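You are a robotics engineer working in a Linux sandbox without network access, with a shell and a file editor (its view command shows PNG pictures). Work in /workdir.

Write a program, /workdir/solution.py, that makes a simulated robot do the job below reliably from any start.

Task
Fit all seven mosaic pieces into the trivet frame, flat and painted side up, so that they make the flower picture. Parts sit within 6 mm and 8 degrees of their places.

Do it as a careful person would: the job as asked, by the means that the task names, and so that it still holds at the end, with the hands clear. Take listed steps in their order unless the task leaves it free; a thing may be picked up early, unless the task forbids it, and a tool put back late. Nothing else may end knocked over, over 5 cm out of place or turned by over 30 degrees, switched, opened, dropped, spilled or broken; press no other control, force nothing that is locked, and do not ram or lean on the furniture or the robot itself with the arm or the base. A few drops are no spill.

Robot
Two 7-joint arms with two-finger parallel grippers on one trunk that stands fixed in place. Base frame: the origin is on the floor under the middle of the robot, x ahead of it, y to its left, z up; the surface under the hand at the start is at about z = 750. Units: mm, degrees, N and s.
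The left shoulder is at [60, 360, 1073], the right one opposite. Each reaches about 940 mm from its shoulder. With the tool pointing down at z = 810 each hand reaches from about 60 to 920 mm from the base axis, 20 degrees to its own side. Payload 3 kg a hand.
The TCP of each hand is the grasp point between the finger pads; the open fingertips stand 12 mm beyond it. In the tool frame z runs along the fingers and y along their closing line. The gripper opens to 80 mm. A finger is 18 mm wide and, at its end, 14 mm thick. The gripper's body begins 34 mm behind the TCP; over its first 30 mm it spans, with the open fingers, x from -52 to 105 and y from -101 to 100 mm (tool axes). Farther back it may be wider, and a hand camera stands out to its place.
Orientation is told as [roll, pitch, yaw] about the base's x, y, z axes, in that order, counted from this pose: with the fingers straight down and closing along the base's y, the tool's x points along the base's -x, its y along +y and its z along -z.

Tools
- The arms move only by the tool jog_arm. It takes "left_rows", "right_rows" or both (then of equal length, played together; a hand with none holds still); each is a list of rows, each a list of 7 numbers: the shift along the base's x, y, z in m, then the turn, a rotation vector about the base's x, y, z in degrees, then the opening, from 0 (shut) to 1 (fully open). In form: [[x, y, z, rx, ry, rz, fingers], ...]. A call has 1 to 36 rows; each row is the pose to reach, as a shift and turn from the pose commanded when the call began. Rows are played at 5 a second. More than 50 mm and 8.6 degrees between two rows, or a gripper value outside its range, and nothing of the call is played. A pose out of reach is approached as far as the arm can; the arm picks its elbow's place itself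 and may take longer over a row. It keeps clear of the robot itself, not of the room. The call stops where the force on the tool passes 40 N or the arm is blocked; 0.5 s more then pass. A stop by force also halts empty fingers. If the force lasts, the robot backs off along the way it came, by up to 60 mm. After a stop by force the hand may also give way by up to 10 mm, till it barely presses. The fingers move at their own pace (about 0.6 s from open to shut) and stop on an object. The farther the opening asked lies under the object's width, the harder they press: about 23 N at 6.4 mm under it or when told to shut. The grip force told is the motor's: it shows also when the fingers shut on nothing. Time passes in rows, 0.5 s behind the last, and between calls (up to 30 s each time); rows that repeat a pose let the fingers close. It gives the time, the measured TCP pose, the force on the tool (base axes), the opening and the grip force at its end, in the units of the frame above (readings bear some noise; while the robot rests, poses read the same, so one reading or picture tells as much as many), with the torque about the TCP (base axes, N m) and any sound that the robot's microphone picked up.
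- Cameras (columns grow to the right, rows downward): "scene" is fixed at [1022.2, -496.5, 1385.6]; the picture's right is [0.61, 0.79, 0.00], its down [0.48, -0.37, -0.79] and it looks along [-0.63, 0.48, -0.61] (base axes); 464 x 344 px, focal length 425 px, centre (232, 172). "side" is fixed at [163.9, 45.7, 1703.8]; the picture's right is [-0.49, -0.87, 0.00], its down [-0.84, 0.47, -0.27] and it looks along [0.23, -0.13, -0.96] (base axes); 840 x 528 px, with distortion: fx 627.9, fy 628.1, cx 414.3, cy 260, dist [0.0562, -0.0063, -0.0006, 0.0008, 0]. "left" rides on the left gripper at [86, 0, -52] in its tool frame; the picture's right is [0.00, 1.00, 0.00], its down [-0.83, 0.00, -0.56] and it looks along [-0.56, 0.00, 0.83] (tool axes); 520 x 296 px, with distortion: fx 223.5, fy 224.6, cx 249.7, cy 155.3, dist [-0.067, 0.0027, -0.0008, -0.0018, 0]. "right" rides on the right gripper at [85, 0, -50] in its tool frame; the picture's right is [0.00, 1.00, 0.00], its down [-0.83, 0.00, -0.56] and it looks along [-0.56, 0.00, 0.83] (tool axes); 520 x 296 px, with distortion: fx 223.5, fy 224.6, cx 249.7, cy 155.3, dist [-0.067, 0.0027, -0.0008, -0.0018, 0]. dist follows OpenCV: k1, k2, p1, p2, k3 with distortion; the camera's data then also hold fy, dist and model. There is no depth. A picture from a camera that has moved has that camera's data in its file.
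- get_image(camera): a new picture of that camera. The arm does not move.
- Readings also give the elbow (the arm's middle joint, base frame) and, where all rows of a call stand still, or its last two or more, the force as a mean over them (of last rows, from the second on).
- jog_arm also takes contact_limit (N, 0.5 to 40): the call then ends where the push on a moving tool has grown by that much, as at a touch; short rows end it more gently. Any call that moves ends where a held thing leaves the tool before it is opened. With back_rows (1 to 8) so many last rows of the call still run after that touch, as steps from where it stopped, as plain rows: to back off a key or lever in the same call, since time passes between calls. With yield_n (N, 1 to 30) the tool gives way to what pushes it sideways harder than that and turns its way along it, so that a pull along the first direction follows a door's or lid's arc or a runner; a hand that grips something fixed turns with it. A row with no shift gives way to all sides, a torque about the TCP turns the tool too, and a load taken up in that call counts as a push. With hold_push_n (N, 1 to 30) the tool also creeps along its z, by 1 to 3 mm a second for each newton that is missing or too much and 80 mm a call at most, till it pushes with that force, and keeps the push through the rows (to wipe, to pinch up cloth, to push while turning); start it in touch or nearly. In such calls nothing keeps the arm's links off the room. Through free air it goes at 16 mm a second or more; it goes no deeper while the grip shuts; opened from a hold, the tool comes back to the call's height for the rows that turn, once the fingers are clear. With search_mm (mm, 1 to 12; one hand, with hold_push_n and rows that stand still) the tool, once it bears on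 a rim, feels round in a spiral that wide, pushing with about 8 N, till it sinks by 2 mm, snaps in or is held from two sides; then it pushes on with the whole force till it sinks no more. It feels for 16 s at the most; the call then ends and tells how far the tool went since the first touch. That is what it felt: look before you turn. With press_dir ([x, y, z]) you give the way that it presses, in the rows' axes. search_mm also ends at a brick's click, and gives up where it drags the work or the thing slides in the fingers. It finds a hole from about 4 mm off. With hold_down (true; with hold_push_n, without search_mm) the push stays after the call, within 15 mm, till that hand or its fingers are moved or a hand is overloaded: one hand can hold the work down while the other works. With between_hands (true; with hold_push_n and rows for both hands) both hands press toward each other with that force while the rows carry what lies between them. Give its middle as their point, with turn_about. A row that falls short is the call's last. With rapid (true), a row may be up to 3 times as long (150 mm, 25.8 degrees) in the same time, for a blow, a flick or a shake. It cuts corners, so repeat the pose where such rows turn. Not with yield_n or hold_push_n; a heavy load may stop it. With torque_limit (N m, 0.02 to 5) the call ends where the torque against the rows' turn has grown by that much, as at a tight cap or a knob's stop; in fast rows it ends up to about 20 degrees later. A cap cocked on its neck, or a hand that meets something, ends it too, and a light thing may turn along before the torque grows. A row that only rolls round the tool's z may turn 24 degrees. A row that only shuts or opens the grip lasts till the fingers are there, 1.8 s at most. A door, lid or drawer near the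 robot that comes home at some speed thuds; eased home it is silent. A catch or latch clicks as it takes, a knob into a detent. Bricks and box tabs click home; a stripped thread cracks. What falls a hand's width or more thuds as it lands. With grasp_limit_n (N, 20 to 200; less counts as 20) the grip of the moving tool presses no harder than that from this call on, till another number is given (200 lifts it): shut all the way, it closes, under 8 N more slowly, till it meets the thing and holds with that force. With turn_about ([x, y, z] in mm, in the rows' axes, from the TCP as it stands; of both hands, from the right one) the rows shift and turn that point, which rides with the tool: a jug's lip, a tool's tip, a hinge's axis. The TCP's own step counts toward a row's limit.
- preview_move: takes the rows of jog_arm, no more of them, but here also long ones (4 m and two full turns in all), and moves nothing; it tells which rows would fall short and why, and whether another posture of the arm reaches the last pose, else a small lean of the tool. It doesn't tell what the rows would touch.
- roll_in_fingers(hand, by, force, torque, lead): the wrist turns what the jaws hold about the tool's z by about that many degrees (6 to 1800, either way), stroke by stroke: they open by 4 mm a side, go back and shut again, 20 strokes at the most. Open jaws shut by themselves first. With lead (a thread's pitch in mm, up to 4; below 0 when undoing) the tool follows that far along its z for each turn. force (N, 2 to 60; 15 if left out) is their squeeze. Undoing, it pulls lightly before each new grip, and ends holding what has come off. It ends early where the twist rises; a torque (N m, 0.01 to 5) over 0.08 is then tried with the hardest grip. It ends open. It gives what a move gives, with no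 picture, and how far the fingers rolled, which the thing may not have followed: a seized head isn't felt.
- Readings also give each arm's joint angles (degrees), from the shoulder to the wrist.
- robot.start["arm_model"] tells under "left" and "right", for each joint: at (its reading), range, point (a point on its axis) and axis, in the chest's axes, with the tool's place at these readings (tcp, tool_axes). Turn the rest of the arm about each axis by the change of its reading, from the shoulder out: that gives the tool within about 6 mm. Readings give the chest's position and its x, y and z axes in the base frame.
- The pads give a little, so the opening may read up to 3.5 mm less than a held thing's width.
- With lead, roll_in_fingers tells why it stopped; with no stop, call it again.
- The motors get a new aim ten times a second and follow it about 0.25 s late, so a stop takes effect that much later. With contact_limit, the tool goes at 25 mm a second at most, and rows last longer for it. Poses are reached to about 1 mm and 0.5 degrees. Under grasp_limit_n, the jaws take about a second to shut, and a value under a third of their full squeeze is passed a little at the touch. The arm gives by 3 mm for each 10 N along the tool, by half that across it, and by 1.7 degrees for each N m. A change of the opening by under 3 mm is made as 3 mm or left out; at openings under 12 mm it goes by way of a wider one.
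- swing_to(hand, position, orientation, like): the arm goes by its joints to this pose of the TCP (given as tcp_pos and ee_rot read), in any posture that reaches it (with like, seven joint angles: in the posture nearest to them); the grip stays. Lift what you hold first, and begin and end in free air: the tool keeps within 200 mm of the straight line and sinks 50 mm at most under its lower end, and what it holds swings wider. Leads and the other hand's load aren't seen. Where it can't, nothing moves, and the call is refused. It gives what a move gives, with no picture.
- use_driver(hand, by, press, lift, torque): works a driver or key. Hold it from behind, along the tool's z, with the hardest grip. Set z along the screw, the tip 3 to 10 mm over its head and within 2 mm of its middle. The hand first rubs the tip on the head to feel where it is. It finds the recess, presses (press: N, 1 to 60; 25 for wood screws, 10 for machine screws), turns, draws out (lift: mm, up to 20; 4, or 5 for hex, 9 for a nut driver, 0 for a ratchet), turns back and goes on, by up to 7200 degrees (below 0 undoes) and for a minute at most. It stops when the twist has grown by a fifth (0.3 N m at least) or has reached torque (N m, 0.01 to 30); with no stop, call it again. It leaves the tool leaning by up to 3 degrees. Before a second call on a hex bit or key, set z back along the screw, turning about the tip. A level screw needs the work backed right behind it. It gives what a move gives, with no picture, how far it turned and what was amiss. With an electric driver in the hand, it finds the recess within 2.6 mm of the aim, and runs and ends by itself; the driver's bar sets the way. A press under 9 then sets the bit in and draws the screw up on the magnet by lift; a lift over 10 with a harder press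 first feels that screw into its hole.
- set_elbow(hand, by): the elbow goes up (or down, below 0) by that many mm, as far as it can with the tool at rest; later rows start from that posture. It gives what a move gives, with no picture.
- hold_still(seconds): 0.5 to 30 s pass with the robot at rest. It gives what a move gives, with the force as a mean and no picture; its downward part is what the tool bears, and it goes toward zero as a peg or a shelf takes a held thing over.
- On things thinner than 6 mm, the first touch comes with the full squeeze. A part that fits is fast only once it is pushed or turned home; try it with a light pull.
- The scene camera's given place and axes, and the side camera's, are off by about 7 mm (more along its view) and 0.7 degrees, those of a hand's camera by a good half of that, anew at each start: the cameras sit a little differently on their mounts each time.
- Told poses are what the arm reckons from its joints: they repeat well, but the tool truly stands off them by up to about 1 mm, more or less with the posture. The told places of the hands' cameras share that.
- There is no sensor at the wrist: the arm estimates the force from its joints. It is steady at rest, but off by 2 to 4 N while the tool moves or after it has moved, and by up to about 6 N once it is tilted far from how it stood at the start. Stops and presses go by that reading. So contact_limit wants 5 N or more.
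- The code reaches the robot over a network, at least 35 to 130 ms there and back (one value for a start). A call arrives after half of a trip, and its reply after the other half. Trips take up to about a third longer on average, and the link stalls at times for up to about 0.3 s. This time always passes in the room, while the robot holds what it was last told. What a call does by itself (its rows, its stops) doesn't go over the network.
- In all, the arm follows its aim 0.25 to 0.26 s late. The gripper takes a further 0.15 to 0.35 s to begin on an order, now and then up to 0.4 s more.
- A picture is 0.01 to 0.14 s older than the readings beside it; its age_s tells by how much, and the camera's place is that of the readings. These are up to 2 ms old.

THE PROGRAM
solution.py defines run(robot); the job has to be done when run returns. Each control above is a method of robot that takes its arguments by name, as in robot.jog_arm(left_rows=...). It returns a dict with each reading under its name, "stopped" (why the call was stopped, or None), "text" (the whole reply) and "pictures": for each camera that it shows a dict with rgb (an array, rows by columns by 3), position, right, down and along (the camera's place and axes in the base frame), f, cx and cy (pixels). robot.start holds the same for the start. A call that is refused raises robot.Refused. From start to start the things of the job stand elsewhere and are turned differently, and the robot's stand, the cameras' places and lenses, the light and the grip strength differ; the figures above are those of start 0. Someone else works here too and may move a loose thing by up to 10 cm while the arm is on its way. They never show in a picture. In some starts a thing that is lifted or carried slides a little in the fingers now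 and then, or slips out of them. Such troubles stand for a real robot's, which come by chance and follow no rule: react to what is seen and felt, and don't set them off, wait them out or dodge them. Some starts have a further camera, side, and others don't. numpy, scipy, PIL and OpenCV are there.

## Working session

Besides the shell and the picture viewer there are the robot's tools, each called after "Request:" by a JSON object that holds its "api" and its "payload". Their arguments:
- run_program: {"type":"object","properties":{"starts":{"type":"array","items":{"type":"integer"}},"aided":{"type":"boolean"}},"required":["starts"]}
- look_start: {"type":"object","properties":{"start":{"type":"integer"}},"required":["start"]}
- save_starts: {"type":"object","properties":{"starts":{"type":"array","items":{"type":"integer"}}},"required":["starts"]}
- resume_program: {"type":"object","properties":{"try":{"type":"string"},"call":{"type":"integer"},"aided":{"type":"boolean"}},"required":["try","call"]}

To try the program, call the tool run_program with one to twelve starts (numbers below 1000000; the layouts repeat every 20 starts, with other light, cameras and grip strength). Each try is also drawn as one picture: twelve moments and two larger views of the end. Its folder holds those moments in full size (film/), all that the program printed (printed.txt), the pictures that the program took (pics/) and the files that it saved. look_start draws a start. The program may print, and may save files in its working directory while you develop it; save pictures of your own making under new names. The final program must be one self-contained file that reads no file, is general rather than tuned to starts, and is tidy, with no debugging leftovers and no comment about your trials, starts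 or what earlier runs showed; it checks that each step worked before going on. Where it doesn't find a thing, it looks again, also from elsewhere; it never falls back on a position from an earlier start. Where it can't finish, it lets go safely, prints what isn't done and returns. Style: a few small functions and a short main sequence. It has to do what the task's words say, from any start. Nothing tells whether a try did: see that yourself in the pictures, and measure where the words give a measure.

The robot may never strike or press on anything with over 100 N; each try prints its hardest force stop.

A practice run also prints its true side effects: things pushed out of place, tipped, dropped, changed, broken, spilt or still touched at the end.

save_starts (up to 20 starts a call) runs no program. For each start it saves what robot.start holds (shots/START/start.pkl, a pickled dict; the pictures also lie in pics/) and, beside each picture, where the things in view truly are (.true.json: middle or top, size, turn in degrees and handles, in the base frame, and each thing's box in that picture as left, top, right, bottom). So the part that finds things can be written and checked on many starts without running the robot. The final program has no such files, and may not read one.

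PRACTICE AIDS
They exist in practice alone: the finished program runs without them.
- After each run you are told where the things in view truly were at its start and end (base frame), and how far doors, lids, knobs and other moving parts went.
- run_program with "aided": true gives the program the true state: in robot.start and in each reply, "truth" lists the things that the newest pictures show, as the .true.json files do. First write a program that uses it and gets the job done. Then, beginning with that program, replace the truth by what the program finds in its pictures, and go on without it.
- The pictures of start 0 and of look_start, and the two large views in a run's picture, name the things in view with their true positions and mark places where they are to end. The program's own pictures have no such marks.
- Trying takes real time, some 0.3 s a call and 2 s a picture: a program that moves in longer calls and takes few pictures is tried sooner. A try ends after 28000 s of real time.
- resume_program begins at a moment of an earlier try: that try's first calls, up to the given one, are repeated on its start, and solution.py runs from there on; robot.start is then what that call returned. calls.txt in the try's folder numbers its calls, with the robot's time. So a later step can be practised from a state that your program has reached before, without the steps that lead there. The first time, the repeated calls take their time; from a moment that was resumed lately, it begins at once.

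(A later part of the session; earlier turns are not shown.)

```bash
cd /workdir; ls; wc -l main.py; sed -n 1,420p main.py
```

```text
asm0.pkl
asm0.py
ba0.pkl
ba0.py
cal_shots.pkl
chroma.py
debug.txt
dev.py
draw.py
explib.py
fitmodel.py
lg.py
lst.py
main.py
main_v1.py
model1.pkl
mont.py
part1_backup.py
part2.py
part3.txt
pics
runlib_survey.py
runs
shots
solution.py
start0
t_align.py
t_align2.py
t_align3.py
t_frame.py
t_frame2.py
t_plan.py
t_prof.py
t_res.py
t_vis.py
test_slide.txt
tex0.py
v
991 main.py
"""Fits the seven mosaic pieces into the trivet frame.

Lengths are in mm and angles in degrees. A pose is a 4x4 matrix. That of a piece lies in the
middle of its painted face, that of the frame in the middle of its rim, and that of a hand at
its TCP, with z pointing back along the fingers and y along their closing line.
"""
from collections import namedtuple
from itertools import islice, product

import cv2
import numpy as np
from numpy.linalg import inv, norm
from scipy import fft
from scipy.optimize import least_squares
from scipy.spatial import ConvexHull
from scipy.spatial.transform import Rotation

TABLE = 750.0                   # height of the table; each hand checks it by touch
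THICK = 12.0                    # of the pieces and of the frame
RECESS = 4.0                    # the frame's floor below its rim
INNER, OUTER = 66.5, 79.0       # half widths of the frame
TOP = TABLE + THICK
TIP = 12.5                      # fingertips beyond the TCP
PLAY = 4.0                      # between an opened finger and what it is to hold
DEEP, SHALLOW = 6.0, 4.5        # how far the fingertips reach down the sides of a piece
REACH = 712.0                   # from a shoulder to its wrist, with a little in hand
FRAME = "trivet frame"

# Outlines in the finished picture, in the order of laying: each piece leaves room for the
# fingers that bring the next, and only the centre has to be let go above its place.
OUTLINES = {
    "two dots": [(-65.5, 13.0), (-30.1, 9.2), (-15.1, 27.1), (-24.0, 65.5), (-65.5, 65.5)],
    "three dots": [(12.5, -33.2), (18.4, -65.5), (65.5, -65.5), (65.5, -12.4), (36.9, -8.9)],
    "side petals": [(21.3, 22.2), (37.3, -7.0), (65.5, -10.4), (65.5, 65.5), (47.8, 65.5)],
    "leaves": [(-65.5, -65.5), (-62.1, -65.5), (-21.6, -22.6), (-30.3, 7.4), (-65.5, 11.0)],
    "top petals": [(-13.2, 27.5), (19.5, 23.4), (45.5, 65.5), (-21.9, 65.5)],
    "stem": [(16.5, -65.5), (10.7, -33.9), (-19.8, -23.6), (-59.4, -65.5)],
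    "flower centre": [(-28.8, 8.0), (-19.4, -21.4), (11.5, -31.4), (35.1, -7.5), (19.5, 21.5), (-13.5, 25.2)],
}
WHITE, BLUE, PALE, GREEN = (220, 222, 215), (35, 68, 165), (135, 178, 228), (52, 122, 68)
YELLOW, ORANGE, OCHRE, BROWN = (208, 162, 15), (190, 82, 35), (120, 115, 90), (105, 80, 60)
SQUARE = np.array([(-1.0, -1), (1, -1), (1, 1), (-1, 1)])

# How far a fit may take a pose from where it was expected: x, y, z, then turns about them.
SLIDING = (3, 3, 0.02, 0.02, 0.02, 5)
FLAT = (20, 20, 0.3, 0.15, 0.15, 20)
FREE = (20, 20, 10, 8, 8, 20)
# Rounds of looks over the left half of the table, as x, y and yaw; the right half mirrors them.
OUTLOOKS = [[(520, 200, 0), (740, 200, 0)], [(620, 20, -50), (620, 360, -50)],
            [(470, 60, -20), (790, 60, -20), (620, 300, -90)]]
CELLS = 256                     # along each side of a plan view

Edges = namedtuple("Edges", "points normals colours faces probes outline")
Grips = namedtuple("Grips", "poses widths costs")
Part = namedtuple("Part", "outline home edges grips")
Sighting = namedtuple("Sighting", "pose score outline points pixels normals")
Plan = namedtuple("Plan", "cost arm grip target")


    """A step didn't work out and is to be planned anew."""


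class Stuck(Exception):
    """The job can't be finished."""


# ---------------------------------------------------------------------------- geometry

def pose_at(x=0.0, y=0.0, z=0.0, yaw=0.0, pitch=0.0, roll=0.0):
    pose = np.eye(4)
    pose[:3, :3] = Rotation.from_euler("xyz", [roll, pitch, yaw], degrees=True).as_matrix()
    pose[:3, 3] = x, y, z
    return pose


def nudged(pose, step):
    """The pose shifted by step[:3] and turned about its origin by the vector step[3:]."""
    new = pose.copy()
    new[:3, 3] += step[:3]
    new[:3, :3] = Rotation.from_rotvec(step[3:], degrees=True).as_matrix() @ pose[:3, :3]
    return new


def step_between(old, new):
    turn = Rotation.from_matrix(new[:3, :3] @ old[:3, :3].T).as_rotvec(degrees=True)
    return np.r_[new[:3, 3] - old[:3, 3], turn]


def shifted(pose, x=0.0, y=0.0, z=0.0):
    new = pose.copy()
    new[:3, 3] += x, y, z
    return new


def yaw_of(pose):
    return np.degrees(np.arctan2(pose[..., 1, 0] - pose[..., 0, 1], pose[..., 0, 0] + pose[..., 1, 1]))


def tilt_of(pose):
    return np.degrees(np.arccos(np.clip(pose[2, 2], -1, 1)))


def levelled(pose, z):
    return pose_at(pose[0, 3], pose[1, 3], z, yaw_of(pose))


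def in_space(points, z=0.0):
    return np.column_stack([points, np.full(len(points), z)])


def apply(pose, points):
    return points @ pose[:3, :3].T + pose[:3, 3]


def sides(polygon):
    """Outward normals of a counter-clockwise polygon's sides, and their offsets."""
    run = np.roll(polygon, -1, axis=0) - polygon
    normals = run[:, ::-1] * (1, -1) / norm(run, axis=1, keepdims=True)
    return normals, (normals * polygon).sum(1)


def outside(polygon, points):
    """How far points lie outside a convex polygon; negative inside."""
    normals, offsets = sides(polygon)
    return (points[..., :2] @ normals.T - offsets).max(-1)


def gap(one, other):
    """The room between two convex polygons; negative where they overlap."""
    (normals, offsets), (other_normals, other_offsets) = sides(one), sides(other)
    return max((other @ normals.T - offsets).min(0).max(),
               (one @ other_normals.T - other_offsets).min(0).max())


def walk(polygon, spacing):
    """Evenly spaced points round a polygon, with the outward normal at each."""
    ring = np.vstack([polygon, polygon[:1]])
    ends = np.r_[0, np.cumsum(norm(np.diff(ring, axis=0), axis=1))]
    way = np.arange(spacing / 2, ends[-1], spacing)
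    points = np.column_stack([np.interp(way, ends, column) for column in ring.T])
    return points, sides(polygon)[0][np.searchsorted(ends, way) - 1]


def prism(pose, polygon, low, high):
    """The bounding planes of a solid, as rows that are negative inside it."""
    normals, offsets = sides(polygon)
    walls = np.column_stack([in_space(normals), -offsets])
    return np.vstack([walls, (0, 0, 1, -high), (0, 0, -1, low)]) @ inv(pose)


# ---------------------------------------------------------------------------- the mosaic

def stroke(base, tip, widths):
    """A brush stroke from base to tip, with these half widths along it."""
    run = np.subtract(tip, base)
    spine = base + np.linspace(0, 1, len(widths))[:, None] * run
    across = np.outer(widths, (run[1], -run[0])) / norm(run)
    return np.vstack([spine + across, (spine - across)[::-1]])


def leaf(base, tip, width):
    return stroke(base, tip, 0.01 + width * np.sin(np.pi * np.linspace(0, 1, 21) ** 1.29))


def polar(radius, angle):
    return radius * np.array([np.cos(np.radians(angle)), np.sin(np.radians(angle))]).T


def disc(middle, radius):
    return middle + polar(radius, np.arange(0, 360, 10))


def painting():
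    """The flower picture as polygons with their colours, from the lowest coat up."""
    heart = np.array([10.63, 14.64])
    stem = [(5.6, 4.4), (-2.7, -14.6), (-13.2, -29.1), (-30.5, -42.4), (-49.2, -49.2)]
    leaves = [((-7.7, -22.7), (-38.1, -17.3)), ((-7.7, -22.7), (15.6, -42.2)),
              ((-26.5, -39.9), (-39.6, -21.5)), ((-26.5, -39.9), (-4.6, -44.5))]
    petals = [(80, 6.8, 39.8, 9.25, BLUE), (80, 11.7, 32.1, 3.0, PALE), (102.5, 26.5, 41.2, 2.1, ORANGE)]
    dots = [(-43.9, 44.1), (-46.5, 26.7), (46.5, -26.6), (45.1, -42.6), (30.5, -46.6)]
    coats = [(SQUARE * 61.8, BLUE), (SQUARE * 59.1, WHITE)]
    coats += [(stroke(a, b, (1.1, 1.1)), GREEN) for a, b in zip(stem, stem[1:])]
    coats += [(leaf(a, b, 5.9), GREEN) for a, b in leaves]
    coats += [(leaf(heart + polar(base, angle + turn), heart + polar(tip, angle + turn), width), colour)
              for angle, base, tip, width, colour in petals for turn in range(0, 360, 45)]
    coats += [(disc(heart, 11.4), YELLOW), (disc(heart, 4.7), ORANGE)]
    return coats + [(disc(dot, 3.7), OCHRE) for dot in dots]


def colour_at(coats, points):
    colours = np.tile(np.float32(WHITE), (len(points), 1))
    for polygon, colour in coats:
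        colours[outside(polygon, points) < 0] = colour
    return colours


def piece_edges(outline, middle, coats):
    """Points on the outline and on the paint's borders, with the step in colour at each."""
    walks = [walk(polygon, 1.2) for polygon in [outline] + [coat[0] for coat in coats]]
    points, normals = (np.vstack(part) for part in zip(*walks))
    rim = np.arange(len(points)) < len(walks[0][0])
    inner, deeper, outer, farther = (colour_at(coats, points + k * normals) for k in (-0.3, -1.4, 0.3, 1.4))
    outer[rim] = farther[rim] = BROWN
    keep = (inner == deeper).all(1) & (outer == farther).all(1) & (norm(outer - inner, axis=1) > 60)
    keep &= np.where(rim, norm(points[:, None] - outline, axis=2).min(1) > 2, outside(outline, points) < -1.5)
    points, step = in_space(points[keep] - middle), (outer - inner)[keep]
    return Edges(points, in_space(normals[keep]), step / norm(step, axis=1, keepdims=True),
                 np.tile((0.0, 0, 1), (len(points), 1)), points + (0, 0, 0.5), rim[keep])


def frame_edges():
    """Where the light floor ends: at the foot of the far walls, at the lip of the near ones."""
    points, normals = walk(SQUARE * INNER, 1.5)
    keep = np.abs(points).min(1) < INNER - 6
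    points, normals = points[keep], in_space(normals[keep])
    probes = in_space(points, 0.5 - RECESS) - 6 * normals
    colours = np.full((2 * len(points), 3), -3 ** -0.5)
    return Edges(np.vstack([in_space(points, -RECESS), in_space(points)]), np.vstack([normals] * 2), colours,
                 np.vstack([-normals, normals]), np.vstack([probes] * 2), np.ones(len(colours), bool))


def grips_on(outline):
    """Ways to hold a piece: one pad flat on a side, the other on a corner or a near-parallel side."""
    points, normals = walk(outline, 0.25)
    for (normal, offset), centre in product(zip(*sides(outline)), range(-20, 21, 2)):
        along = np.array([normal[1], -normal[0]])
        slide, depth = points @ along - centre, offset - points @ normal
        flat = slide[(np.abs(slide) < 8.5) & (depth < 0.01)]
        if len(flat) * 0.25 < 12:
            continue
        far = np.argmax(np.where(np.abs(slide) < 8.5, depth, 0))
        slant = np.degrees(np.arccos(np.clip(-normals[far] @ normal, -1, 1))) * (abs(slide[far]) > 6.5)
        if depth[far] < 80 - 2 * PLAY and slant < 20 and flat.min() - 0.5 < slide[far] < flat.max() + 0.5:
            pose = pose_at(*(centre * along + (offset - depth[far] / 2) * normal),
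                           yaw=np.degrees(np.arctan2(along[1], along[0])))
            cost = slant / 3 + abs(centre) / 2 + abs(centre + slide[far]) / 4 + (68 - len(flat)) / 10
            for turn, pitch, down in product((0, 180), (0, 15, -15, 30), (DEEP, SHALLOW)):
                rise = TIP * np.cos(np.radians(pitch)) + 9 * np.sin(np.radians(abs(pitch))) - down
                yield (pose @ pose_at(z=rise, yaw=turn, pitch=pitch), depth[far],
                       cost + 1.5 * abs(pitch) + 3 * (DEEP - down))


def rail_grips():
    """Ways to hold the frame, with one finger on each side of a rail."""
    for rail, slide, turn in product(range(0, 360, 90), (0, -25, 25), (0, 180)):
        pose = pose_at(yaw=rail) @ pose_at(slide, (INNER + OUTER) / 2, TIP - RECESS + 0.8, turn)
        yield pose, OUTER - INNER, abs(slide) / 10


def stacked(grips):
    return Grips(*map(np.array, zip(*grips)))


def make_piece(corners):
    outline = np.array(corners)
    moments = cv2.moments(outline.astype(np.float32))
    middle = np.array([moments["m10"], moments["m01"]]) / moments["m00"]
    return Part(outline - middle, pose_at(*middle, THICK - RECESS), piece_edges(outline, middle, painting()),
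                stacked(grips_on(outline - middle)))


PIECES = {name: make_piece(corners) for name, corners in OUTLINES.items()}
PARTS = {FRAME: Part(SQUARE * OUTER, None, frame_edges(), stacked(rail_grips())), **PIECES}


def footprint(name, pose):
    return apply(pose, in_space(PARTS[name].outline))[:, :2]


def joined(parts):
    """The edges of several things, given with their poses, as those of one."""
    moved = [Edges(apply(pose, e.points), e.normals @ pose[:3, :3].T, e.colours,
                   e.faces @ pose[:3, :3].T, apply(pose, e.probes), e.outline) for e, pose in parts]
    return Edges(*map(np.concatenate, zip(*moved)))


# ---------------------------------------------------------------------------- seeing

class Picture:
    def __init__(self, data, pose, fingers):
        self.lens, self.pose, self.fingers = data, pose, fingers
        self.rgb = cv2.GaussianBlur(data["rgb"].astype(np.float32), (0, 0), 0.6)

    def project(self, points):
        local = (points - self.pose[:3, 3]) @ self.pose[:3, :3]
        x, y = np.clip(local[:, :2] / np.maximum(local[:, 2:], 1), -3, 3).T
        k1, k2, p1, p2, k3 = self.lens.get("dist", np.zeros(5))
        r = x * x + y * y
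        radial = 1 + r * (k1 + r * (k2 + r * k3))
        u = x * radial + 2 * p1 * x * y + p2 * (r + 2 * x * x)
        v = y * radial + 2 * p2 * x * y + p1 * (r + 2 * y * y)
        focal = self.lens["f"], self.lens.get("fy", self.lens["f"])
        return np.column_stack([u, v]) * focal + (self.lens["cx"], self.lens["cy"])

    def colours(self, pixels):
        return cv2.remap(self.rgb, pixels.astype(np.float32), None, cv2.INTER_LINEAR, None, cv2.BORDER_REPLICATE)

    def shows(self, points, solids=()):
        """Which points lie in the picture, with neither a finger nor a solid in front."""
        pixels = self.project(points)
        shown = ((pixels > 3) & (pixels < np.subtract(self.rgb.shape[1::-1], 4))).all(1)
        for planes in [*solids, *self.fingers]:
            here, there = points @ planes[:, :3].T + planes[:, 3], planes @ self.pose[:, 3]
            crossing = here / (here - there + 1e-9)
            enters = np.where(here >= there, crossing, 0).max(1).clip(0)
            shown &= enters >= np.where(here < there, crossing, 1).min(1).clip(None, 1)
        return shown

    def visible(self, edges, pose, solids):
        placed = joined([(edges, pose)])
        facing = ((self.pose[:3, 3] - placed.points) * placed.faces).sum(1) > 0
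        shown = facing & self.shows(placed.points, solids) & self.shows(placed.probes, solids)
        return Edges(*(column[shown] for column in edges))

    def match(self, edges, pose, reach):
        """For each edge point the pixel within reach where its step in colour is strongest."""
        def pixels_of(points):
            return self.project(apply(pose, points))
        pixels = pixels_of(edges.points)
        run = pixels_of(edges.points + 0.1 * np.cross((0, 0, 1), edges.normals)) - pixels
        normals = run[:, ::-1] * (1, -1) / (norm(run, axis=1, keepdims=True) + 1e-9)
        scale = 10 * ((pixels_of(edges.points + 0.1 * edges.normals) - pixels) * normals).sum(1)
        normals *= np.sign(scale)[:, None]
        span = np.maximum(reach * np.abs(scale), 1.5)
        shifts = np.arange(-np.ceil(span.max()) - 1, np.ceil(span.max()) + 1.1, 0.5)
        profile = self.colours(pixels[:, None] + shifts[:, None] * normals[:, None])
        slope = ((profile[:, 2:] - profile[:, :-2]) * edges.colours[:, None]).sum(2)
        before, here, after, shifts = slope[:, :-2], slope[:, 1:-1], slope[:, 2:], shifts[2:-2]
        peaks = np.where((here >= before) & (here > after) & (np.abs(shifts) <= span[:, None]), here, 0)
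        best = np.arange(len(pixels)), peaks.argmax(1)
        bend = np.minimum(before + after - 2 * here, -1e-6)
        shift = (shifts + 0.25 * (before - after) / bend)[best]
        return pixels + shift[:, None] * normals, normals, peaks[best] > 9, span

    def misfit(self, pose, points, pixels, normals):
        return ((self.project(apply(pose, points)) - pixels) * normals).sum(1)

    def fit(self, edges, start, freedom, solids=(), reaches=(3, 3, 2, 1.5, 1, 0.7, 0.5)):
        """Draws a pose onto the edges in the picture; None if too little of the thing is in view."""
        step, prior = np.zeros(6), np.diag(0.3 / np.square(freedom))
        for reach in reaches:
            pose = nudged(start, step)
            shown = self.visible(edges, pose, solids)
            if len(shown.points) < 60 or shown.outline.sum() < 30:
                return None
            pixels, normals, found, span = self.match(shown, pose, reach)
            matches = shown.points[found], pixels[found], normals[found]
            errors = self.misfit(pose, *matches)
            slopes = np.column_stack([self.misfit(nudged(start, step + small), *matches) - errors
                                      for small in 0.01 * np.eye(6)]) / 0.01
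            change = np.zeros(6)
            for _ in range(3):
                weighted = slopes.T / (1 + np.square((errors + slopes @ change) / (span[found] / 3)))
                change = -np.linalg.solve(weighted @ slopes + prior, weighted @ errors + prior @ step)
            step += change
        good = found.copy()
        good[found] = np.abs(errors + slopes @ change) < 0.7
        return Sighting(nudged(start, step), good.mean(), good[shown.outline].mean(),
                        shown.points[good], pixels[good], normals[good])

    def plan_view(self, centre, grain):
        """Directions of the edges round a point, as seen from straight above on a level plane."""
        steps = grain * (np.arange(CELLS) - CELLS // 2)
        points = centre + in_space(np.stack(np.meshgrid(steps, steps), -1).reshape(-1, 2))
        light = self.colours(self.project(points).reshape(CELLS, CELLS, 2)).min(2)
        down, across = np.gradient(cv2.GaussianBlur(light, (0, 0), 0.8))
        slopes = (across + 1j * down) / np.sqrt(across ** 2 + down ** 2 + 60)
        return slopes * self.shows(points).reshape(CELLS, CELLS), points.reshape(CELLS, CELLS, 3)

    def search(self, edges, centre, radius):
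        """The few level poses near centre, and at its height, that suit the picture best."""
        grain = np.clip(norm(self.pose[:3, 3] - centre) / 130, 1.2, 2.2)
        view, points = self.plan_view(centre + (0, 0, edges.points[:, 2].mean()), grain)
        spectrum, turns = fft.fft2(view.astype(np.complex64)), range(0, 360, 6)
        scores = np.array([fft.ifft2(spectrum * fft.fft2(stencil(edges, turn, grain)).conj()).real
                           for turn in turns])
        best = scores.max(0) * (norm((points - centre)[..., :2], axis=2) < radius)
        for _ in range(4):
            cell = np.unravel_index(best.argmax(), best.shape)
            yield pose_at(*points[cell][:2], centre[2], turns[scores[:, cell[0], cell[1]].argmax()])
            best[norm(points - points[cell], axis=2) < 8] = 0


def stencil(edges, turn, grain):
    """A shape's edge directions, dark to light, drawn as Picture.plan_view gives them."""
    turned = joined([(edges, pose_at(yaw=turn))])
    columns, rows = np.round(turned.points[:, :2] / grain).astype(int).T
    drawn = np.zeros((CELLS, CELLS), np.complex64)
    np.add.at(drawn, (rows, columns), turned.normals @ (1, 1j, 0) * edges.colours.sum(1).clip(-1, 1))
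    return drawn


def convincing(sighting):
    """Glare can wash the paint out, so the outline alone may be enough."""
    return sighting is not None and (sighting.score > 0.68 or sighting.outline > 0.8)


def merit(sighting):
    return sighting.score + sighting.outline if sighting else 0.0


# ---------------------------------------------------------------------------- the hands

def hand_hull():
    """Points on the underside of the fingers and the body, and the way each moves as the jaws open."""
    tip = walk(SQUARE * (9, 7) + (0, 7), 3.2)[0]
    finger = np.vstack([in_space(tip, -TIP), in_space(tip * 1.05, 0.0)])
    body = in_space(np.array(list(product(range(-105, 53, 26), range(-100, 101, 25)))), 34.0)
    points = np.vstack([finger, finger * (1, -1, 1), body])
    return points, np.outer(np.repeat([0.5, -0.5, 0], [len(finger), len(finger), len(body)]), (0, 1, 0))


class Hand:
    """An arm with its gripper and its camera."""

    def __init__(self, robot, name, side):
        self.robot, self.name, self.side = robot, name, side
        self.shoulder = np.add(robot.start["chest position"], (60, 360 * side, 0))
        self.reading, self.opening = robot.start, 80.0
```

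```bash
cd /workdir; sed -n 420,1000p main.py
```

```text
        self.reading, self.opening = robot.start, 80.0
        self.height_error, self.mount, self.calibrated = 0.0, np.eye(4), False
        self.load = None            # the pose of what the fingers hold, counted from the TCP
        self.source = None          # the hand's pose when it took that up
        self.aim = self.pose()

    def pose(self):
        x, y, z = self.reading[self.name + "_tcp_pos"]
        return pose_at(x, y, z - self.height_error, *self.reading[self.name + "_ee_rot"][::-1])

    def width(self):
        return self.reading[self.name + "_width"]

    def stretch(self, poses):
        """How far the arm has to reach from shoulder to wrist."""
        axis = poses[..., :3, 2]
        wrist = poses[..., :3, 3] + 207 * axis - self.shoulder
        along = (wrist * axis).sum(-1)
        return np.hypot(along, np.sqrt(np.square(wrist).sum(-1) - along ** 2) - 88)

    def twist(self, poses):
        """How far the last joint stands from the middle of its range."""
        bearing = np.arctan2(poses[..., 1, 3] - self.shoulder[1], poses[..., 0, 3] - self.shoulder[0])
        return (yaw_of(poses) - np.degrees(bearing) + 42 * self.side + 180) % 360 - 180

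    def effort(self, poses):
        """Grows as the arm nears the end of its range, and is infinite beyond."""
        stretch, twist = self.stretch(poses), np.abs(self.twist(poses))
        within = (stretch < REACH) & (twist < 150) & (poses[..., 1, 3] * self.side > -200)
        return np.where(within, np.maximum(stretch - REACH + 40, 0) / 10 + np.maximum(twist - 110, 0) / 10, np.inf)

    def path(self, target, stride):
        """Poses on the straight way to the target, turning the way round that the wrist allows."""
        turn = yaw_of(target) - yaw_of(self.aim)
        turn += 360 * np.round((self.twist(target) - self.twist(self.aim) - turn) / 360)
        first, last = (step_between(pose_at(yaw=yaw_of(pose)), pose) for pose in (self.aim, target))
        count = int(max(norm((last - first)[:3]) / stride, (abs(turn) + norm((last - first)[3:])) / 8)) + 1
        shares = [*np.linspace(0, 1, count + 1)[1:], 1]
        return [nudged(pose_at(yaw=yaw_of(self.aim) + share * turn), first + share * (last - first))
                for share in shares]

    def play(self, poses, **limits):
        """Runs through the poses and tells whether the hand got to the last."""
        steps = [step_between(self.aim, pose) for pose in poses]
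        rows = [[*map(float, step[:3] / 1000), *map(float, step[3:]), float(self.opening / 80)] for step in steps]
        self.reading = self.robot.jog_arm(**{self.name + "_rows": rows}, **limits)
        error = step_between(poses[-1], self.pose())
        arrived = not self.reading["stopped"] and norm(error) < 3
        self.aim = nudged(poses[-1], 0.25 * error) if arrived else self.pose()
        return arrived

    def move(self, target, stride=40, **limits):
        poses = self.path(target, stride)
        return all(self.play(poses[at:at + 20], **limits) for at in range(0, len(poses), 20))

    def go(self, target, stride=40):
        if not self.move(target, stride):
            raise Again(f"The {self.name} hand didn't get there: {self.reading['stopped'] or 'it fell short'}.")

    def ease(self, target):
        """Moves slowly till the target or a touch, and tells how far above the target it ended."""
        self.move(target, 3, contact_limit=6)
        return self.pose()[2, 3] - target[2, 3]

    def set_jaws(self, opening):
        self.opening = opening
        self.play([self.aim] * 5)

    def look(self):
        data = self.robot.get_image(camera=self.name)["pictures"][self.name]
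        told = np.eye(4)
        told[:3] = np.column_stack([data[key] for key in ("right", "down", "along", "position")])
        fingers = [prism(self.pose(), SQUARE * (x, y) + (0, side * (self.width() / 2 + y - 1)), low, high)
                   for side in (-1, 1) for x, y, low, high in ((10, 9, -13, 8), (12, 15, 8, 45))]
        return Picture(data, shifted(told, z=-self.height_error) @ self.mount, fingers)

    def look_at(self, point, distance, yaw, pitches=(20, 10, 0)):
        """A picture of the point from that distance and side; None if the arm doesn't reach there."""
        back = pose_at(86 - 0.563 * distance, 0, 0.826 * distance - 52)
        for pitch in pitches:
            pose = pose_at(*point, yaw * self.side, pitch) @ back
            if self.effort(pose) < np.inf:
                self.opening = 80
                self.go(pose)
                return self.look()
        return None

    def park(self):
        rest = pose_at(380, 430 * self.side, 1060)
        return norm(step_between(self.aim, rest)) < 10 or self.move(rest)


# ---------------------------------------------------------------------------- the bench

class Bench:
    """The two hands, and what is known of the things on the table."""

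    def __init__(self, robot):
        self.hands = Hand(robot, "left", 1), Hand(robot, "right", -1)
        self.poses = {}             # of the frame and the loose pieces
        self.laid = {}              # of the pieces that sit in their places, counted from the frame
        self.zone = None            # the stretch of table on which the things lay at first
        self.leeway = 45.0          # how far the frame may still be slid
        self.attempt = None         # the thing being moved, with its plan
        self.doubts = {name: np.zeros((2, len(part.grips.costs))) for name, part in PARTS.items()}

    def call(self, hand):
        """Clears the other hand out of the way."""
        if not self.hands[hand is self.hands[0]].park():
            raise Again(f"The {hand.name} hand has no free way.")
        return hand

    def loose(self):
        return [name for name in PIECES if name not in self.laid]

    def things(self, but=None, **changed):
        poses = {**self.poses, **changed}
        if FRAME in poses:
            poses.update({name: poses[FRAME] @ seat for name, seat in self.laid.items()})
        return {name: pose for name, pose in poses.items() if name != but}

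    def place(self, name):
        return self.poses[FRAME] @ PIECES[name].home

    def edges(self, name):
        """A thing's edges. Those of the frame take in the pieces laid in it."""
        seats = self.laid if name == FRAME else {}
        return joined([(PARTS[part].edges, seat) for part, seat in {name: np.eye(4), **seats}.items()])

    def sight(self, picture, name, guess, freedom):
        solids = [prism(pose, PIECES[other].outline, -THICK, -1)
                  for other, pose in self.things(name, **{name: guess}).items() if other != FRAME]
        return picture.fit(self.edges(name), guess, freedom, solids)

    def spot(self, picture, name, guess, freedom=FREE):
        """The best sighting of a thing at or near the guess."""
        seen = self.sight(picture, name, guess, freedom)
        if merit(seen) < 1.7:
            guesses = picture.search(self.edges(name), guess[:3, 3], 30)
            seen = max([seen, *(self.sight(picture, name, pose, freedom) for pose in guesses)], key=merit)
        if merit(seen) < 1.15:
            raise Again(f"The {name} isn't seen where it was expected.")
        return seen

    def set_frame(self, pose):
        """Until a piece is laid, the picture is meant to face the robot."""
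        turn = 0 if self.laid else 90 * np.round((-90 - yaw_of(pose)) / 90)
        self.poses[FRAME] = pose @ pose_at(yaw=turn)

    def review(self, picture):
        """Brings the poses of the frame and of the laid pieces in view up to date."""
        self.set_frame(self.spot(picture, FRAME, levelled(self.poses[FRAME], TOP), FLAT).pose)
        for name in self.laid:
            seen = self.sight(picture, name, self.things()[name], SLIDING)
            if convincing(seen) and len(seen.points) > 150:
                self.laid[name] = levelled(inv(self.poses[FRAME]) @ seen.pose, THICK - RECESS)

    def check_seat(self, picture, name, freedom=FREE):
        """Counts a piece as laid if it lies flat in its place, leaving room for those to come."""
        pose = self.things()[name]
        self.laid.pop(name, None)
        self.poses[name] = self.spot(picture, name, pose, freedom).pose
        seat = inv(self.poses[FRAME]) @ self.poses[name]
        error = np.abs(step_between(PIECES[name].home, seat))
        slack = 1 if len(self.loose()) > 1 else 2
        if norm(error[:2]) < 2 * slack and error[5] < 3 * slack and error[2] < 1.6 and tilt_of(seat) < 2.5:
            self.laid[name] = levelled(seat, THICK - RECESS)
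            del self.poses[name]

    def headroom(self, name, pose):
        """For each grip on a thing at that pose, how far the opened hand stays above all else."""
        grips, (points, spread) = PARTS[name].grips, hand_hull()
        points = points + spread * (grips.widths + 2 * PLAY)[:, None, None]
        tools = pose @ grips.poses
        points = points @ tools[:, :3, :3].transpose(0, 2, 1) + tools[:, None, :3, 3]
        room = points[..., 2] - TABLE
        for other, there in self.things(name).items():
            local = apply(inv(there), points)
            beyond = outside(PARTS[other].outline, local)
            height = local[..., 2] + RECESS * (other == FRAME) * (beyond < INNER - OUTER - 1.5)
            room = np.where(beyond < 1.5, np.minimum(room, height), room)
        return room.min(1)

    def efforts(self, name, pose):
        return np.array([hand.effort(pose @ PARTS[name].grips.poses) for hand in self.hands])

    def taking(self, name):
        """The cost of taking a thing, for each arm and grip."""
        pose = self.poses[name]
        blocked = np.where(self.headroom(name, pose) > 0.3, 0, np.inf)
        return self.efforts(name, pose) + blocked + PARTS[name].grips.costs + self.doubts[name]

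    def drops(self, name):
        """For each grip, how far above its place a piece has to be let go."""
        return np.maximum(0.7 - self.headroom(name, self.place(name)), 0)

    def laying(self, name):
        """The cost of laying a piece in its place, for each arm and grip."""
        drops = self.drops(name)
        return self.efforts(name, self.place(name)) + np.where(drops < 7.5, 4 * drops, np.inf)

    def free_spots(self, name, kept_clear=()):
        """Poses on the table at which a piece has room for fingers all round."""
        grid = np.mgrid[tuple(slice(low, high, 20) for low, high in zip(self.zone.min(0), self.zone.max(0)))]
        taken = [*kept_clear, *(footprint(other, pose) for other, pose in self.things(name).items())]
        for yaw in range(0, 360, 30):
            rims = grid.reshape(2, -1).T[:, None] + walk(footprint(name, pose_at(yaw=yaw)), 6)[0]
            free = outside(self.zone, rims).max(1) < 3
            for polygon in taken:
                free &= outside(polygon, rims).min(1) > 22
            yield from (pose_at(x, y, TOP, yaw) for x, y in grid.reshape(2, -1).T[free])


def cheapest(costs, target=None):
    arm, grip = np.unravel_index(costs.argmin(), costs.shape)
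    return Plan(costs[arm, grip], arm, grip, target)


def plan_aside(bench, name, onward, kept_clear=()):
    """The best way to move a piece to a free spot, given the costs of each grip from there on."""
    taking, plans = bench.taking(name), [Plan(np.inf, 0, 0, None)]
    for spot in bench.free_spots(name, kept_clear):
        efforts = bench.efforts(name, spot)
        way = norm(spot[:3, 3] - bench.poses[name][:3, 3]) + norm(spot[:3, 3] - bench.poses[FRAME][:3, 3])
        plans.append(cheapest(taking + efforts + (efforts + onward).min() + way / 100 + 12, spot))
    return min(plans, key=lambda plan: plan.cost)


def plan_piece(bench, name):
    """Straight into its place if one hand can do that well, else by way of a spot on the table."""
    laying = bench.laying(name)
    onward = laying + PARTS[name].grips.costs + bench.doubts[name]
    direct = cheapest(bench.taking(name) + laying)
    if direct.cost < onward.min() + 12:
        return direct
    return min(direct, plan_aside(bench, name, onward), key=lambda plan: plan.cost)


def in_the_way(bench, region, room, but=None):
    """The loose pieces within that room of a region, nearest first."""
    gaps = {name: gap(region, footprint(name, pose)) for name, pose in bench.poses.items()
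            if name not in (FRAME, but)}
    return [name for name in sorted(gaps, key=gaps.get) if gaps[name] < room]


def hull(polygons):
    points = np.vstack(polygons)
    return points[ConvexHull(points).vertices]


def plan_frame(bench):
    """A pose close by at which all places in the frame are in reach, and the table swept on the way."""
    frame, options = bench.poses[FRAME], []
    for distance, angle in product(np.linspace(0, bench.leeway, 5), range(105, 256, 15)):
        pose = shifted(frame, *polar(distance, angle))
        tools = np.array([shifted(pose @ PIECES[name].home, z=TIP - DEEP) for name in bench.loose()])
        stretch = np.minimum(*(hand.stretch(tools) for hand in bench.hands)).max()
        swept = hull([footprint(FRAME, frame), footprint(FRAME, pose)])
        bother = (distance > 0) * (3 + distance / 10 + 8 * len(in_the_way(bench, swept, 8)))
        options.append((max(stretch - REACH + 4, 0) + bother, pose, swept))
    return min(options, key=lambda option: option[0])[1:]


# ---------------------------------------------------------------------------- finding the things

def sightings(bench, hand, turn, level=0.0):
    """All that looks like the frame or a loose piece in one round of pictures, with its name."""
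    for x, y, yaw in OUTLOOKS[turn % len(OUTLOOKS)]:
        point = np.array([x, y * hand.side, TOP])
        picture = bench.call(hand).look_at(point, 290, yaw)
        for name in [FRAME, *bench.loose()] if picture else []:
            for guess in picture.search(bench.edges(name), point + (0, 0, level * (name != FRAME)), 240):
                seen = bench.sight(picture, name, guess, FLAT if name == FRAME else FREE)
                if convincing(seen):
                    yield name, settled(seen, picture)


def settled(seen, picture):
    """From afar heights are vague: what seems to lie about flat on the table is taken to do so."""
    here, eye = seen.pose[:3, 3], picture.pose[:3, 3]
    if abs(here[2] - TOP) > 5 or tilt_of(seen.pose) > 8:
        return seen
    return seen._replace(pose=pose_at(*eye + (here - eye) * (eye[2] - TOP) / (eye[2] - here[2]), yaw_of(seen.pose)))


def survey(bench):
    """Looks over the table till all things are found, and gives each spot to the likeliest."""
    found, before = [], bench.poses.get(FRAME)
    for turn in range(2 * len(OUTLOOKS)):
        bench.poses = {}
        for hand in bench.hands:
            found += sightings(bench, hand, turn, THICK * (turn % 2))
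        for name, seen in sorted(found, key=lambda pair: (pair[0] != FRAME, -merit(pair[1]))):
            others = [pose[:3, 3] for pose in bench.things(FRAME).values()]
            if name not in bench.poses and all(norm(seen.pose[:3, 3] - other) > 22 for other in others):
                bench.poses[name] = seen.pose
        if FRAME not in bench.poses and turn >= len(OUTLOOKS) - 1:
            bench.laid = {}
        missing = [name for name in [FRAME, *bench.loose()] if name not in bench.poses]
        if not missing:
            break
    if FRAME in missing or set(bench.loose()[:1]) & set(missing):
        raise Stuck("Not found: " + ", ".join(missing) + ".")
    bench.set_frame(bench.poses[FRAME])
    if before is not None and norm((bench.poses[FRAME] - before)[:2, 3]) > 20:
        bench.leeway = 45.0
    if bench.zone is None:
        bench.zone = hull([footprint(name, pose) for name, pose in bench.poses.items()])


def sample_piece(bench, hand):
    """A piece that this hand sees clearly and reaches with ease."""
    for turn in range(len(OUTLOOKS)):
        found = [(merit(seen) - hand.effort(pose_at(*seen.pose[:3, 3])) / 10, name, seen.pose)
                 for name, seen in sightings(bench, hand, turn) if name != FRAME]
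        worth, name, pose = max(found, key=lambda option: option[0], default=(0, None, None))
        if worth > 1.4:
            return name, levelled(pose, TOP)
    raise Stuck(f"The {hand.name} hand finds no piece within its reach.")


def calibrate(bench, hand):
    """Feels the height of a piece, then finds from all round it how the camera truly sits."""
    name, pose = sample_piece(bench, hand)
    touch = pose_at(*pose[:2, 3], TOP + TIP)
    hand.opening = 0
    hand.go(shifted(touch, z=40))
    if hand.ease(shifted(touch, z=-8)) < 3:
        raise Again(f"The {name} wasn't felt where it was seen.")
    height_error = hand.pose()[2, 3] - touch[2, 3]
    hand.go(shifted(touch, z=40))
    shots = []
    for distance, yaw in ((230, -20), (140, 30), (140, -40), (140, -110)):
        if picture := hand.look_at(pose[:3, 3], distance, yaw):
            shots.append((picture, picture.pose, bench.spot(picture, name, pose)))

    def misfits(values):
        lying = nudged(pose, np.r_[values[6:8], height_error, 0, 0, values[8]])
        errors = [values[:6] / (10, 10, 20, 1, 1, 1)]
        for picture, told, seen in shots:
            picture.pose = told @ nudged(np.eye(4), values[:6])
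            errors.append(picture.misfit(lying, seen.points, seen.pixels, seen.normals))
        return np.concatenate(errors)

    result = least_squares(misfits, np.zeros(9))
    if len(shots) < 3 or result.fun.std() > 0.7:
        raise Again(f"The {hand.name} camera's pictures of the {name} don't agree.")
    hand.height_error, hand.mount = height_error, nudged(np.eye(4), result.x[:6])
    hand.aim, hand.calibrated = shifted(hand.aim, z=-height_error), True


# ---------------------------------------------------------------------------- moving the things

def grasp(bench, name, plan):
    """Looks at the thing from close by, then shuts the fingers on it. Returns the hand."""
    hand, grips = bench.call(bench.hands[plan.arm]), PARTS[name].grips
    grip, width = grips.poses[plan.grip], grips.widths[plan.grip]
    bench.attempt = name, plan
    hand.opening = width + 2 * PLAY
    hand.go(shifted(bench.poses[name] @ grip, z=40))
    bench.poses[name] = bench.spot(hand.look(), name, bench.poses[name], FLAT if name == FRAME else FREE).pose
    if bench.taking(name)[plan.arm, plan.grip] == np.inf:
        raise Again(f"The {name} can't be taken as planned.")
    tool = bench.poses[name] @ grip
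    hand.go(shifted(tool, z=12), 15)
    if hand.ease(tool) > 1.2:
        raise Again(f"The fingers met something beside the {name}.")
    hand.set_jaws(0)
    if not width - 5 < hand.width() < width + 1.5:
        raise Again(f"The fingers didn't get a proper hold of the {name}.")
    hand.load, hand.source = inv(hand.pose()) @ bench.poses[name], hand.aim
    return hand


def carry(bench, hand, name, target):
    """Takes the held piece, just clear of everything, to above the target."""
    height = max(TOP + THICK - RECESS, *(pose[2, 3] + 50 * np.sin(np.radians(tilt_of(pose)))
                                         for pose in bench.things(name).values())) + THICK + 8
    hand.go(shifted(hand.aim, z=max(height - bench.poses[name][2, 3], 0)), 12)
    hand.go(levelled(target, height) @ inv(hand.load), 25)


def check_load(bench, hand, name):
    """Sees how the piece sits in the fingers by now, and returns the picture."""
    picture = hand.look()
    bench.poses[name] = bench.spot(picture, name, hand.pose() @ hand.load).pose
    hand.load = inv(hand.pose()) @ bench.poses[name]
    return picture


def release(hand):
    hand.set_jaws(min(hand.width() + 2 * PLAY + 1, 80))
    hand.load = None
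    hand.go(shifted(hand.aim, z=45), 15)


def set_down(bench, hand, name, spot):
    carry(bench, hand, name, spot)
    check_load(bench, hand, name)
    if hand.ease(shifted(spot, z=-1) @ inv(hand.load)) > 4:
        raise Again(f"The {name} came down on something.")
    release(hand)
    bench.poses[name] = bench.spot(hand.look(), name, spot).pose


def entry(bench, name):
    """The pose near its place at which a piece keeps farthest from the walls and its neighbours."""
    def room(pose):
        outline = footprint(name, pose)
        gaps = [gap(outline, footprint(other, seat)) for other, seat in bench.laid.items()]
        return min(2.2, INNER - np.abs(outline).max(), *gaps) - 0.1 * norm(step_between(home, pose))
    home, steps = PIECES[name].home, np.arange(-1.5, 1.6, 0.25)
    options = (nudged(home, np.array([x, y, 0, 0, 0, yaw])) for x, y, yaw in product(steps, steps, (-1, 0, 1)))
    return bench.poses[FRAME] @ max(options, key=room)


def lay(bench, hand, name, drop):
    """Lowers the held piece into its place, eases it toward the walls and lets go."""
    for _ in range(3):
        carry(bench, hand, name, bench.place(name))
        bench.review(check_load(bench, hand, name))
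        way_in, unheld = entry(bench, name), inv(hand.load)
        hand.go(shifted(way_in, z=THICK + 3) @ unheld, 5)
        if hand.ease(shifted(way_in, z=drop or 1.5) @ unheld) < 1.5:
            break
        bench.poses[name] = hand.pose() @ hand.load
    else:
        raise Again(f"The {name} doesn't go in.")
    if not drop:
        snug = bench.poses[FRAME] @ shifted(PIECES[name].home, *0.01 * PIECES[name].home[:2, 3])
        hand.ease(shifted(snug, z=1.5) @ unheld)
        hand.ease(shifted(snug, z=-0.7) @ unheld)
    release(hand)
    bench.poses[name] = bench.place(name)
    picture = hand.look()
    bench.review(picture)
    bench.check_seat(picture, name)


def pictures_of(bench, point, distance, pitches):
    """Pictures of a point from side after side, for as long as they are wanted."""
    hands = sorted(bench.hands, key=lambda hand: norm(hand.shoulder - point))
    for hand, yaw in product(hands, (0, -60, 50)):
        if picture := bench.call(hand).look_at(point, distance, yaw, pitches):
            yield picture


def lies_right(bench, name):
    """Whether a piece that lies about in its place proves to be seated, seen aslant."""
    if norm((bench.poses[name] - bench.place(name))[:2, 3]) < 8:
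        for picture in islice(pictures_of(bench, bench.poses[name][:3, 3], 140, (0,)), 2):
            bench.review(picture)
            bench.check_seat(picture, name)
            if name in bench.laid:
                return True
    return False


def look_at_frame(bench):
    for picture in pictures_of(bench, bench.poses[FRAME][:3, 3], 175, (20, 10, 0)):
        bench.review(picture)
        return picture
    raise Stuck("The frame is out of reach.")


def check_mosaic(bench):
    """A last look at the whole picture."""
    picture = look_at_frame(bench)
    for name in PIECES:
        bench.check_seat(picture, name, FLAT)


def move_aside(bench, name, kept_clear):
    plan = plan_aside(bench, name, 0, [kept_clear])
    if plan.cost == np.inf:
        raise Stuck(f"The {name} is in the way and can't be moved.")
    set_down(bench, grasp(bench, name, plan), name, plan.target)


def draw_frame_near(bench):
    """Slides the frame a little closer, should some place in it be out of reach."""
    target, swept = plan_frame(bench)
    if np.allclose(target, bench.poses[FRAME]):
        return
    for name in in_the_way(bench, swept, 8):
        move_aside(bench, name, swept)
    plan = cheapest(bench.taking(FRAME) + bench.efforts(FRAME, target))
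    if plan.cost < np.inf:
        hand = grasp(bench, FRAME, plan)
        hand.go(shifted(hand.aim, *(target - bench.poses[FRAME])[:2, 3]), 5)
        release(hand)
        bench.leeway = max(bench.leeway - norm((target - bench.poses[FRAME])[:2, 3]), 0)
        bench.poses[FRAME] = target
        look_at_frame(bench)


def advance(bench, name):
    """Brings a piece into its place, or one move nearer to it."""
    bench.attempt = None
    if name not in bench.poses:
        raise Again(f"The {name} has yet to be found.")
    if lies_right(bench, name):
        return
    place = footprint(name, bench.place(name))
    plan, strays = plan_piece(bench, name), in_the_way(bench, place, 4, name)
    if plan.cost == np.inf:
        strays += in_the_way(bench, footprint(name, bench.poses[name]), 22, name)
        strays += in_the_way(bench, place, 22, name)
    if strays:
        move_aside(bench, strays[0], footprint(name, bench.poses[name]))
    elif plan.cost == np.inf:
        raise Stuck(f"Neither hand can bring the {name} to its place.")
    elif plan.target is not None:
        set_down(bench, grasp(bench, name, plan), name, plan.target)
    else:
        lay(bench, grasp(bench, name, plan), name, bench.drops(name)[plan.grip])


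def let_go(bench):
    """Puts back a piece that a hand still holds, and lifts both hands clear."""
    for hand in bench.hands:
        if hand.aim[2, 3] < TOP + 70:
            hand.set_jaws(hand.opening)
            if hand.load is not None and hand.width() > 2 * (OUTER - INNER):
                hand.move(shifted(hand.aim, z=max(hand.source[2, 3] + 30 - hand.aim[2, 3], 0)), 12)
                hand.move(shifted(hand.source, z=30), 25)
                hand.ease(shifted(hand.source, z=-4))
            hand.set_jaws(min(hand.width() + 2 * PLAY + 1, 80))
            hand.move(shifted(hand.aim, z=60), 15)
        hand.load = None


def doubt(bench):
    """Makes grips like the one that has just failed a little dearer."""
    if bench.attempt:
        (name, plan), bench.attempt = bench.attempt, None
        turns = PARTS[name].grips.poses[:, :3, :3]
        bench.doubts[name][plan.arm] += 5 * np.isclose(turns, turns[plan.grip]).all((1, 2))


def assemble(bench):
    for hand in bench.hands:
        if not hand.calibrated:
            calibrate(bench, hand)
    survey(bench)
    draw_frame_near(bench)
    for _ in range(4 * len(PIECES)):
        if bench.loose():
            advance(bench, bench.loose()[0])
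    if not bench.loose():
        check_mosaic(bench)
    if bench.loose():
        raise Again("Some pieces don't sit right yet.")


def run(robot):
    bench = Bench(robot)
    for _ in range(20):
        try:
            assemble(bench)
            break
        except Again as trouble:
            print(trouble)
            doubt(bench)
        except (Stuck, robot.Refused) as trouble:
            print(trouble)
            break
        finally:
            let_go(bench)
    for hand in bench.hands:
        hand.park()
    print("Not laid: " + ", ".join(bench.loose()) + "." if bench.loose() else "The mosaic is complete.")
```

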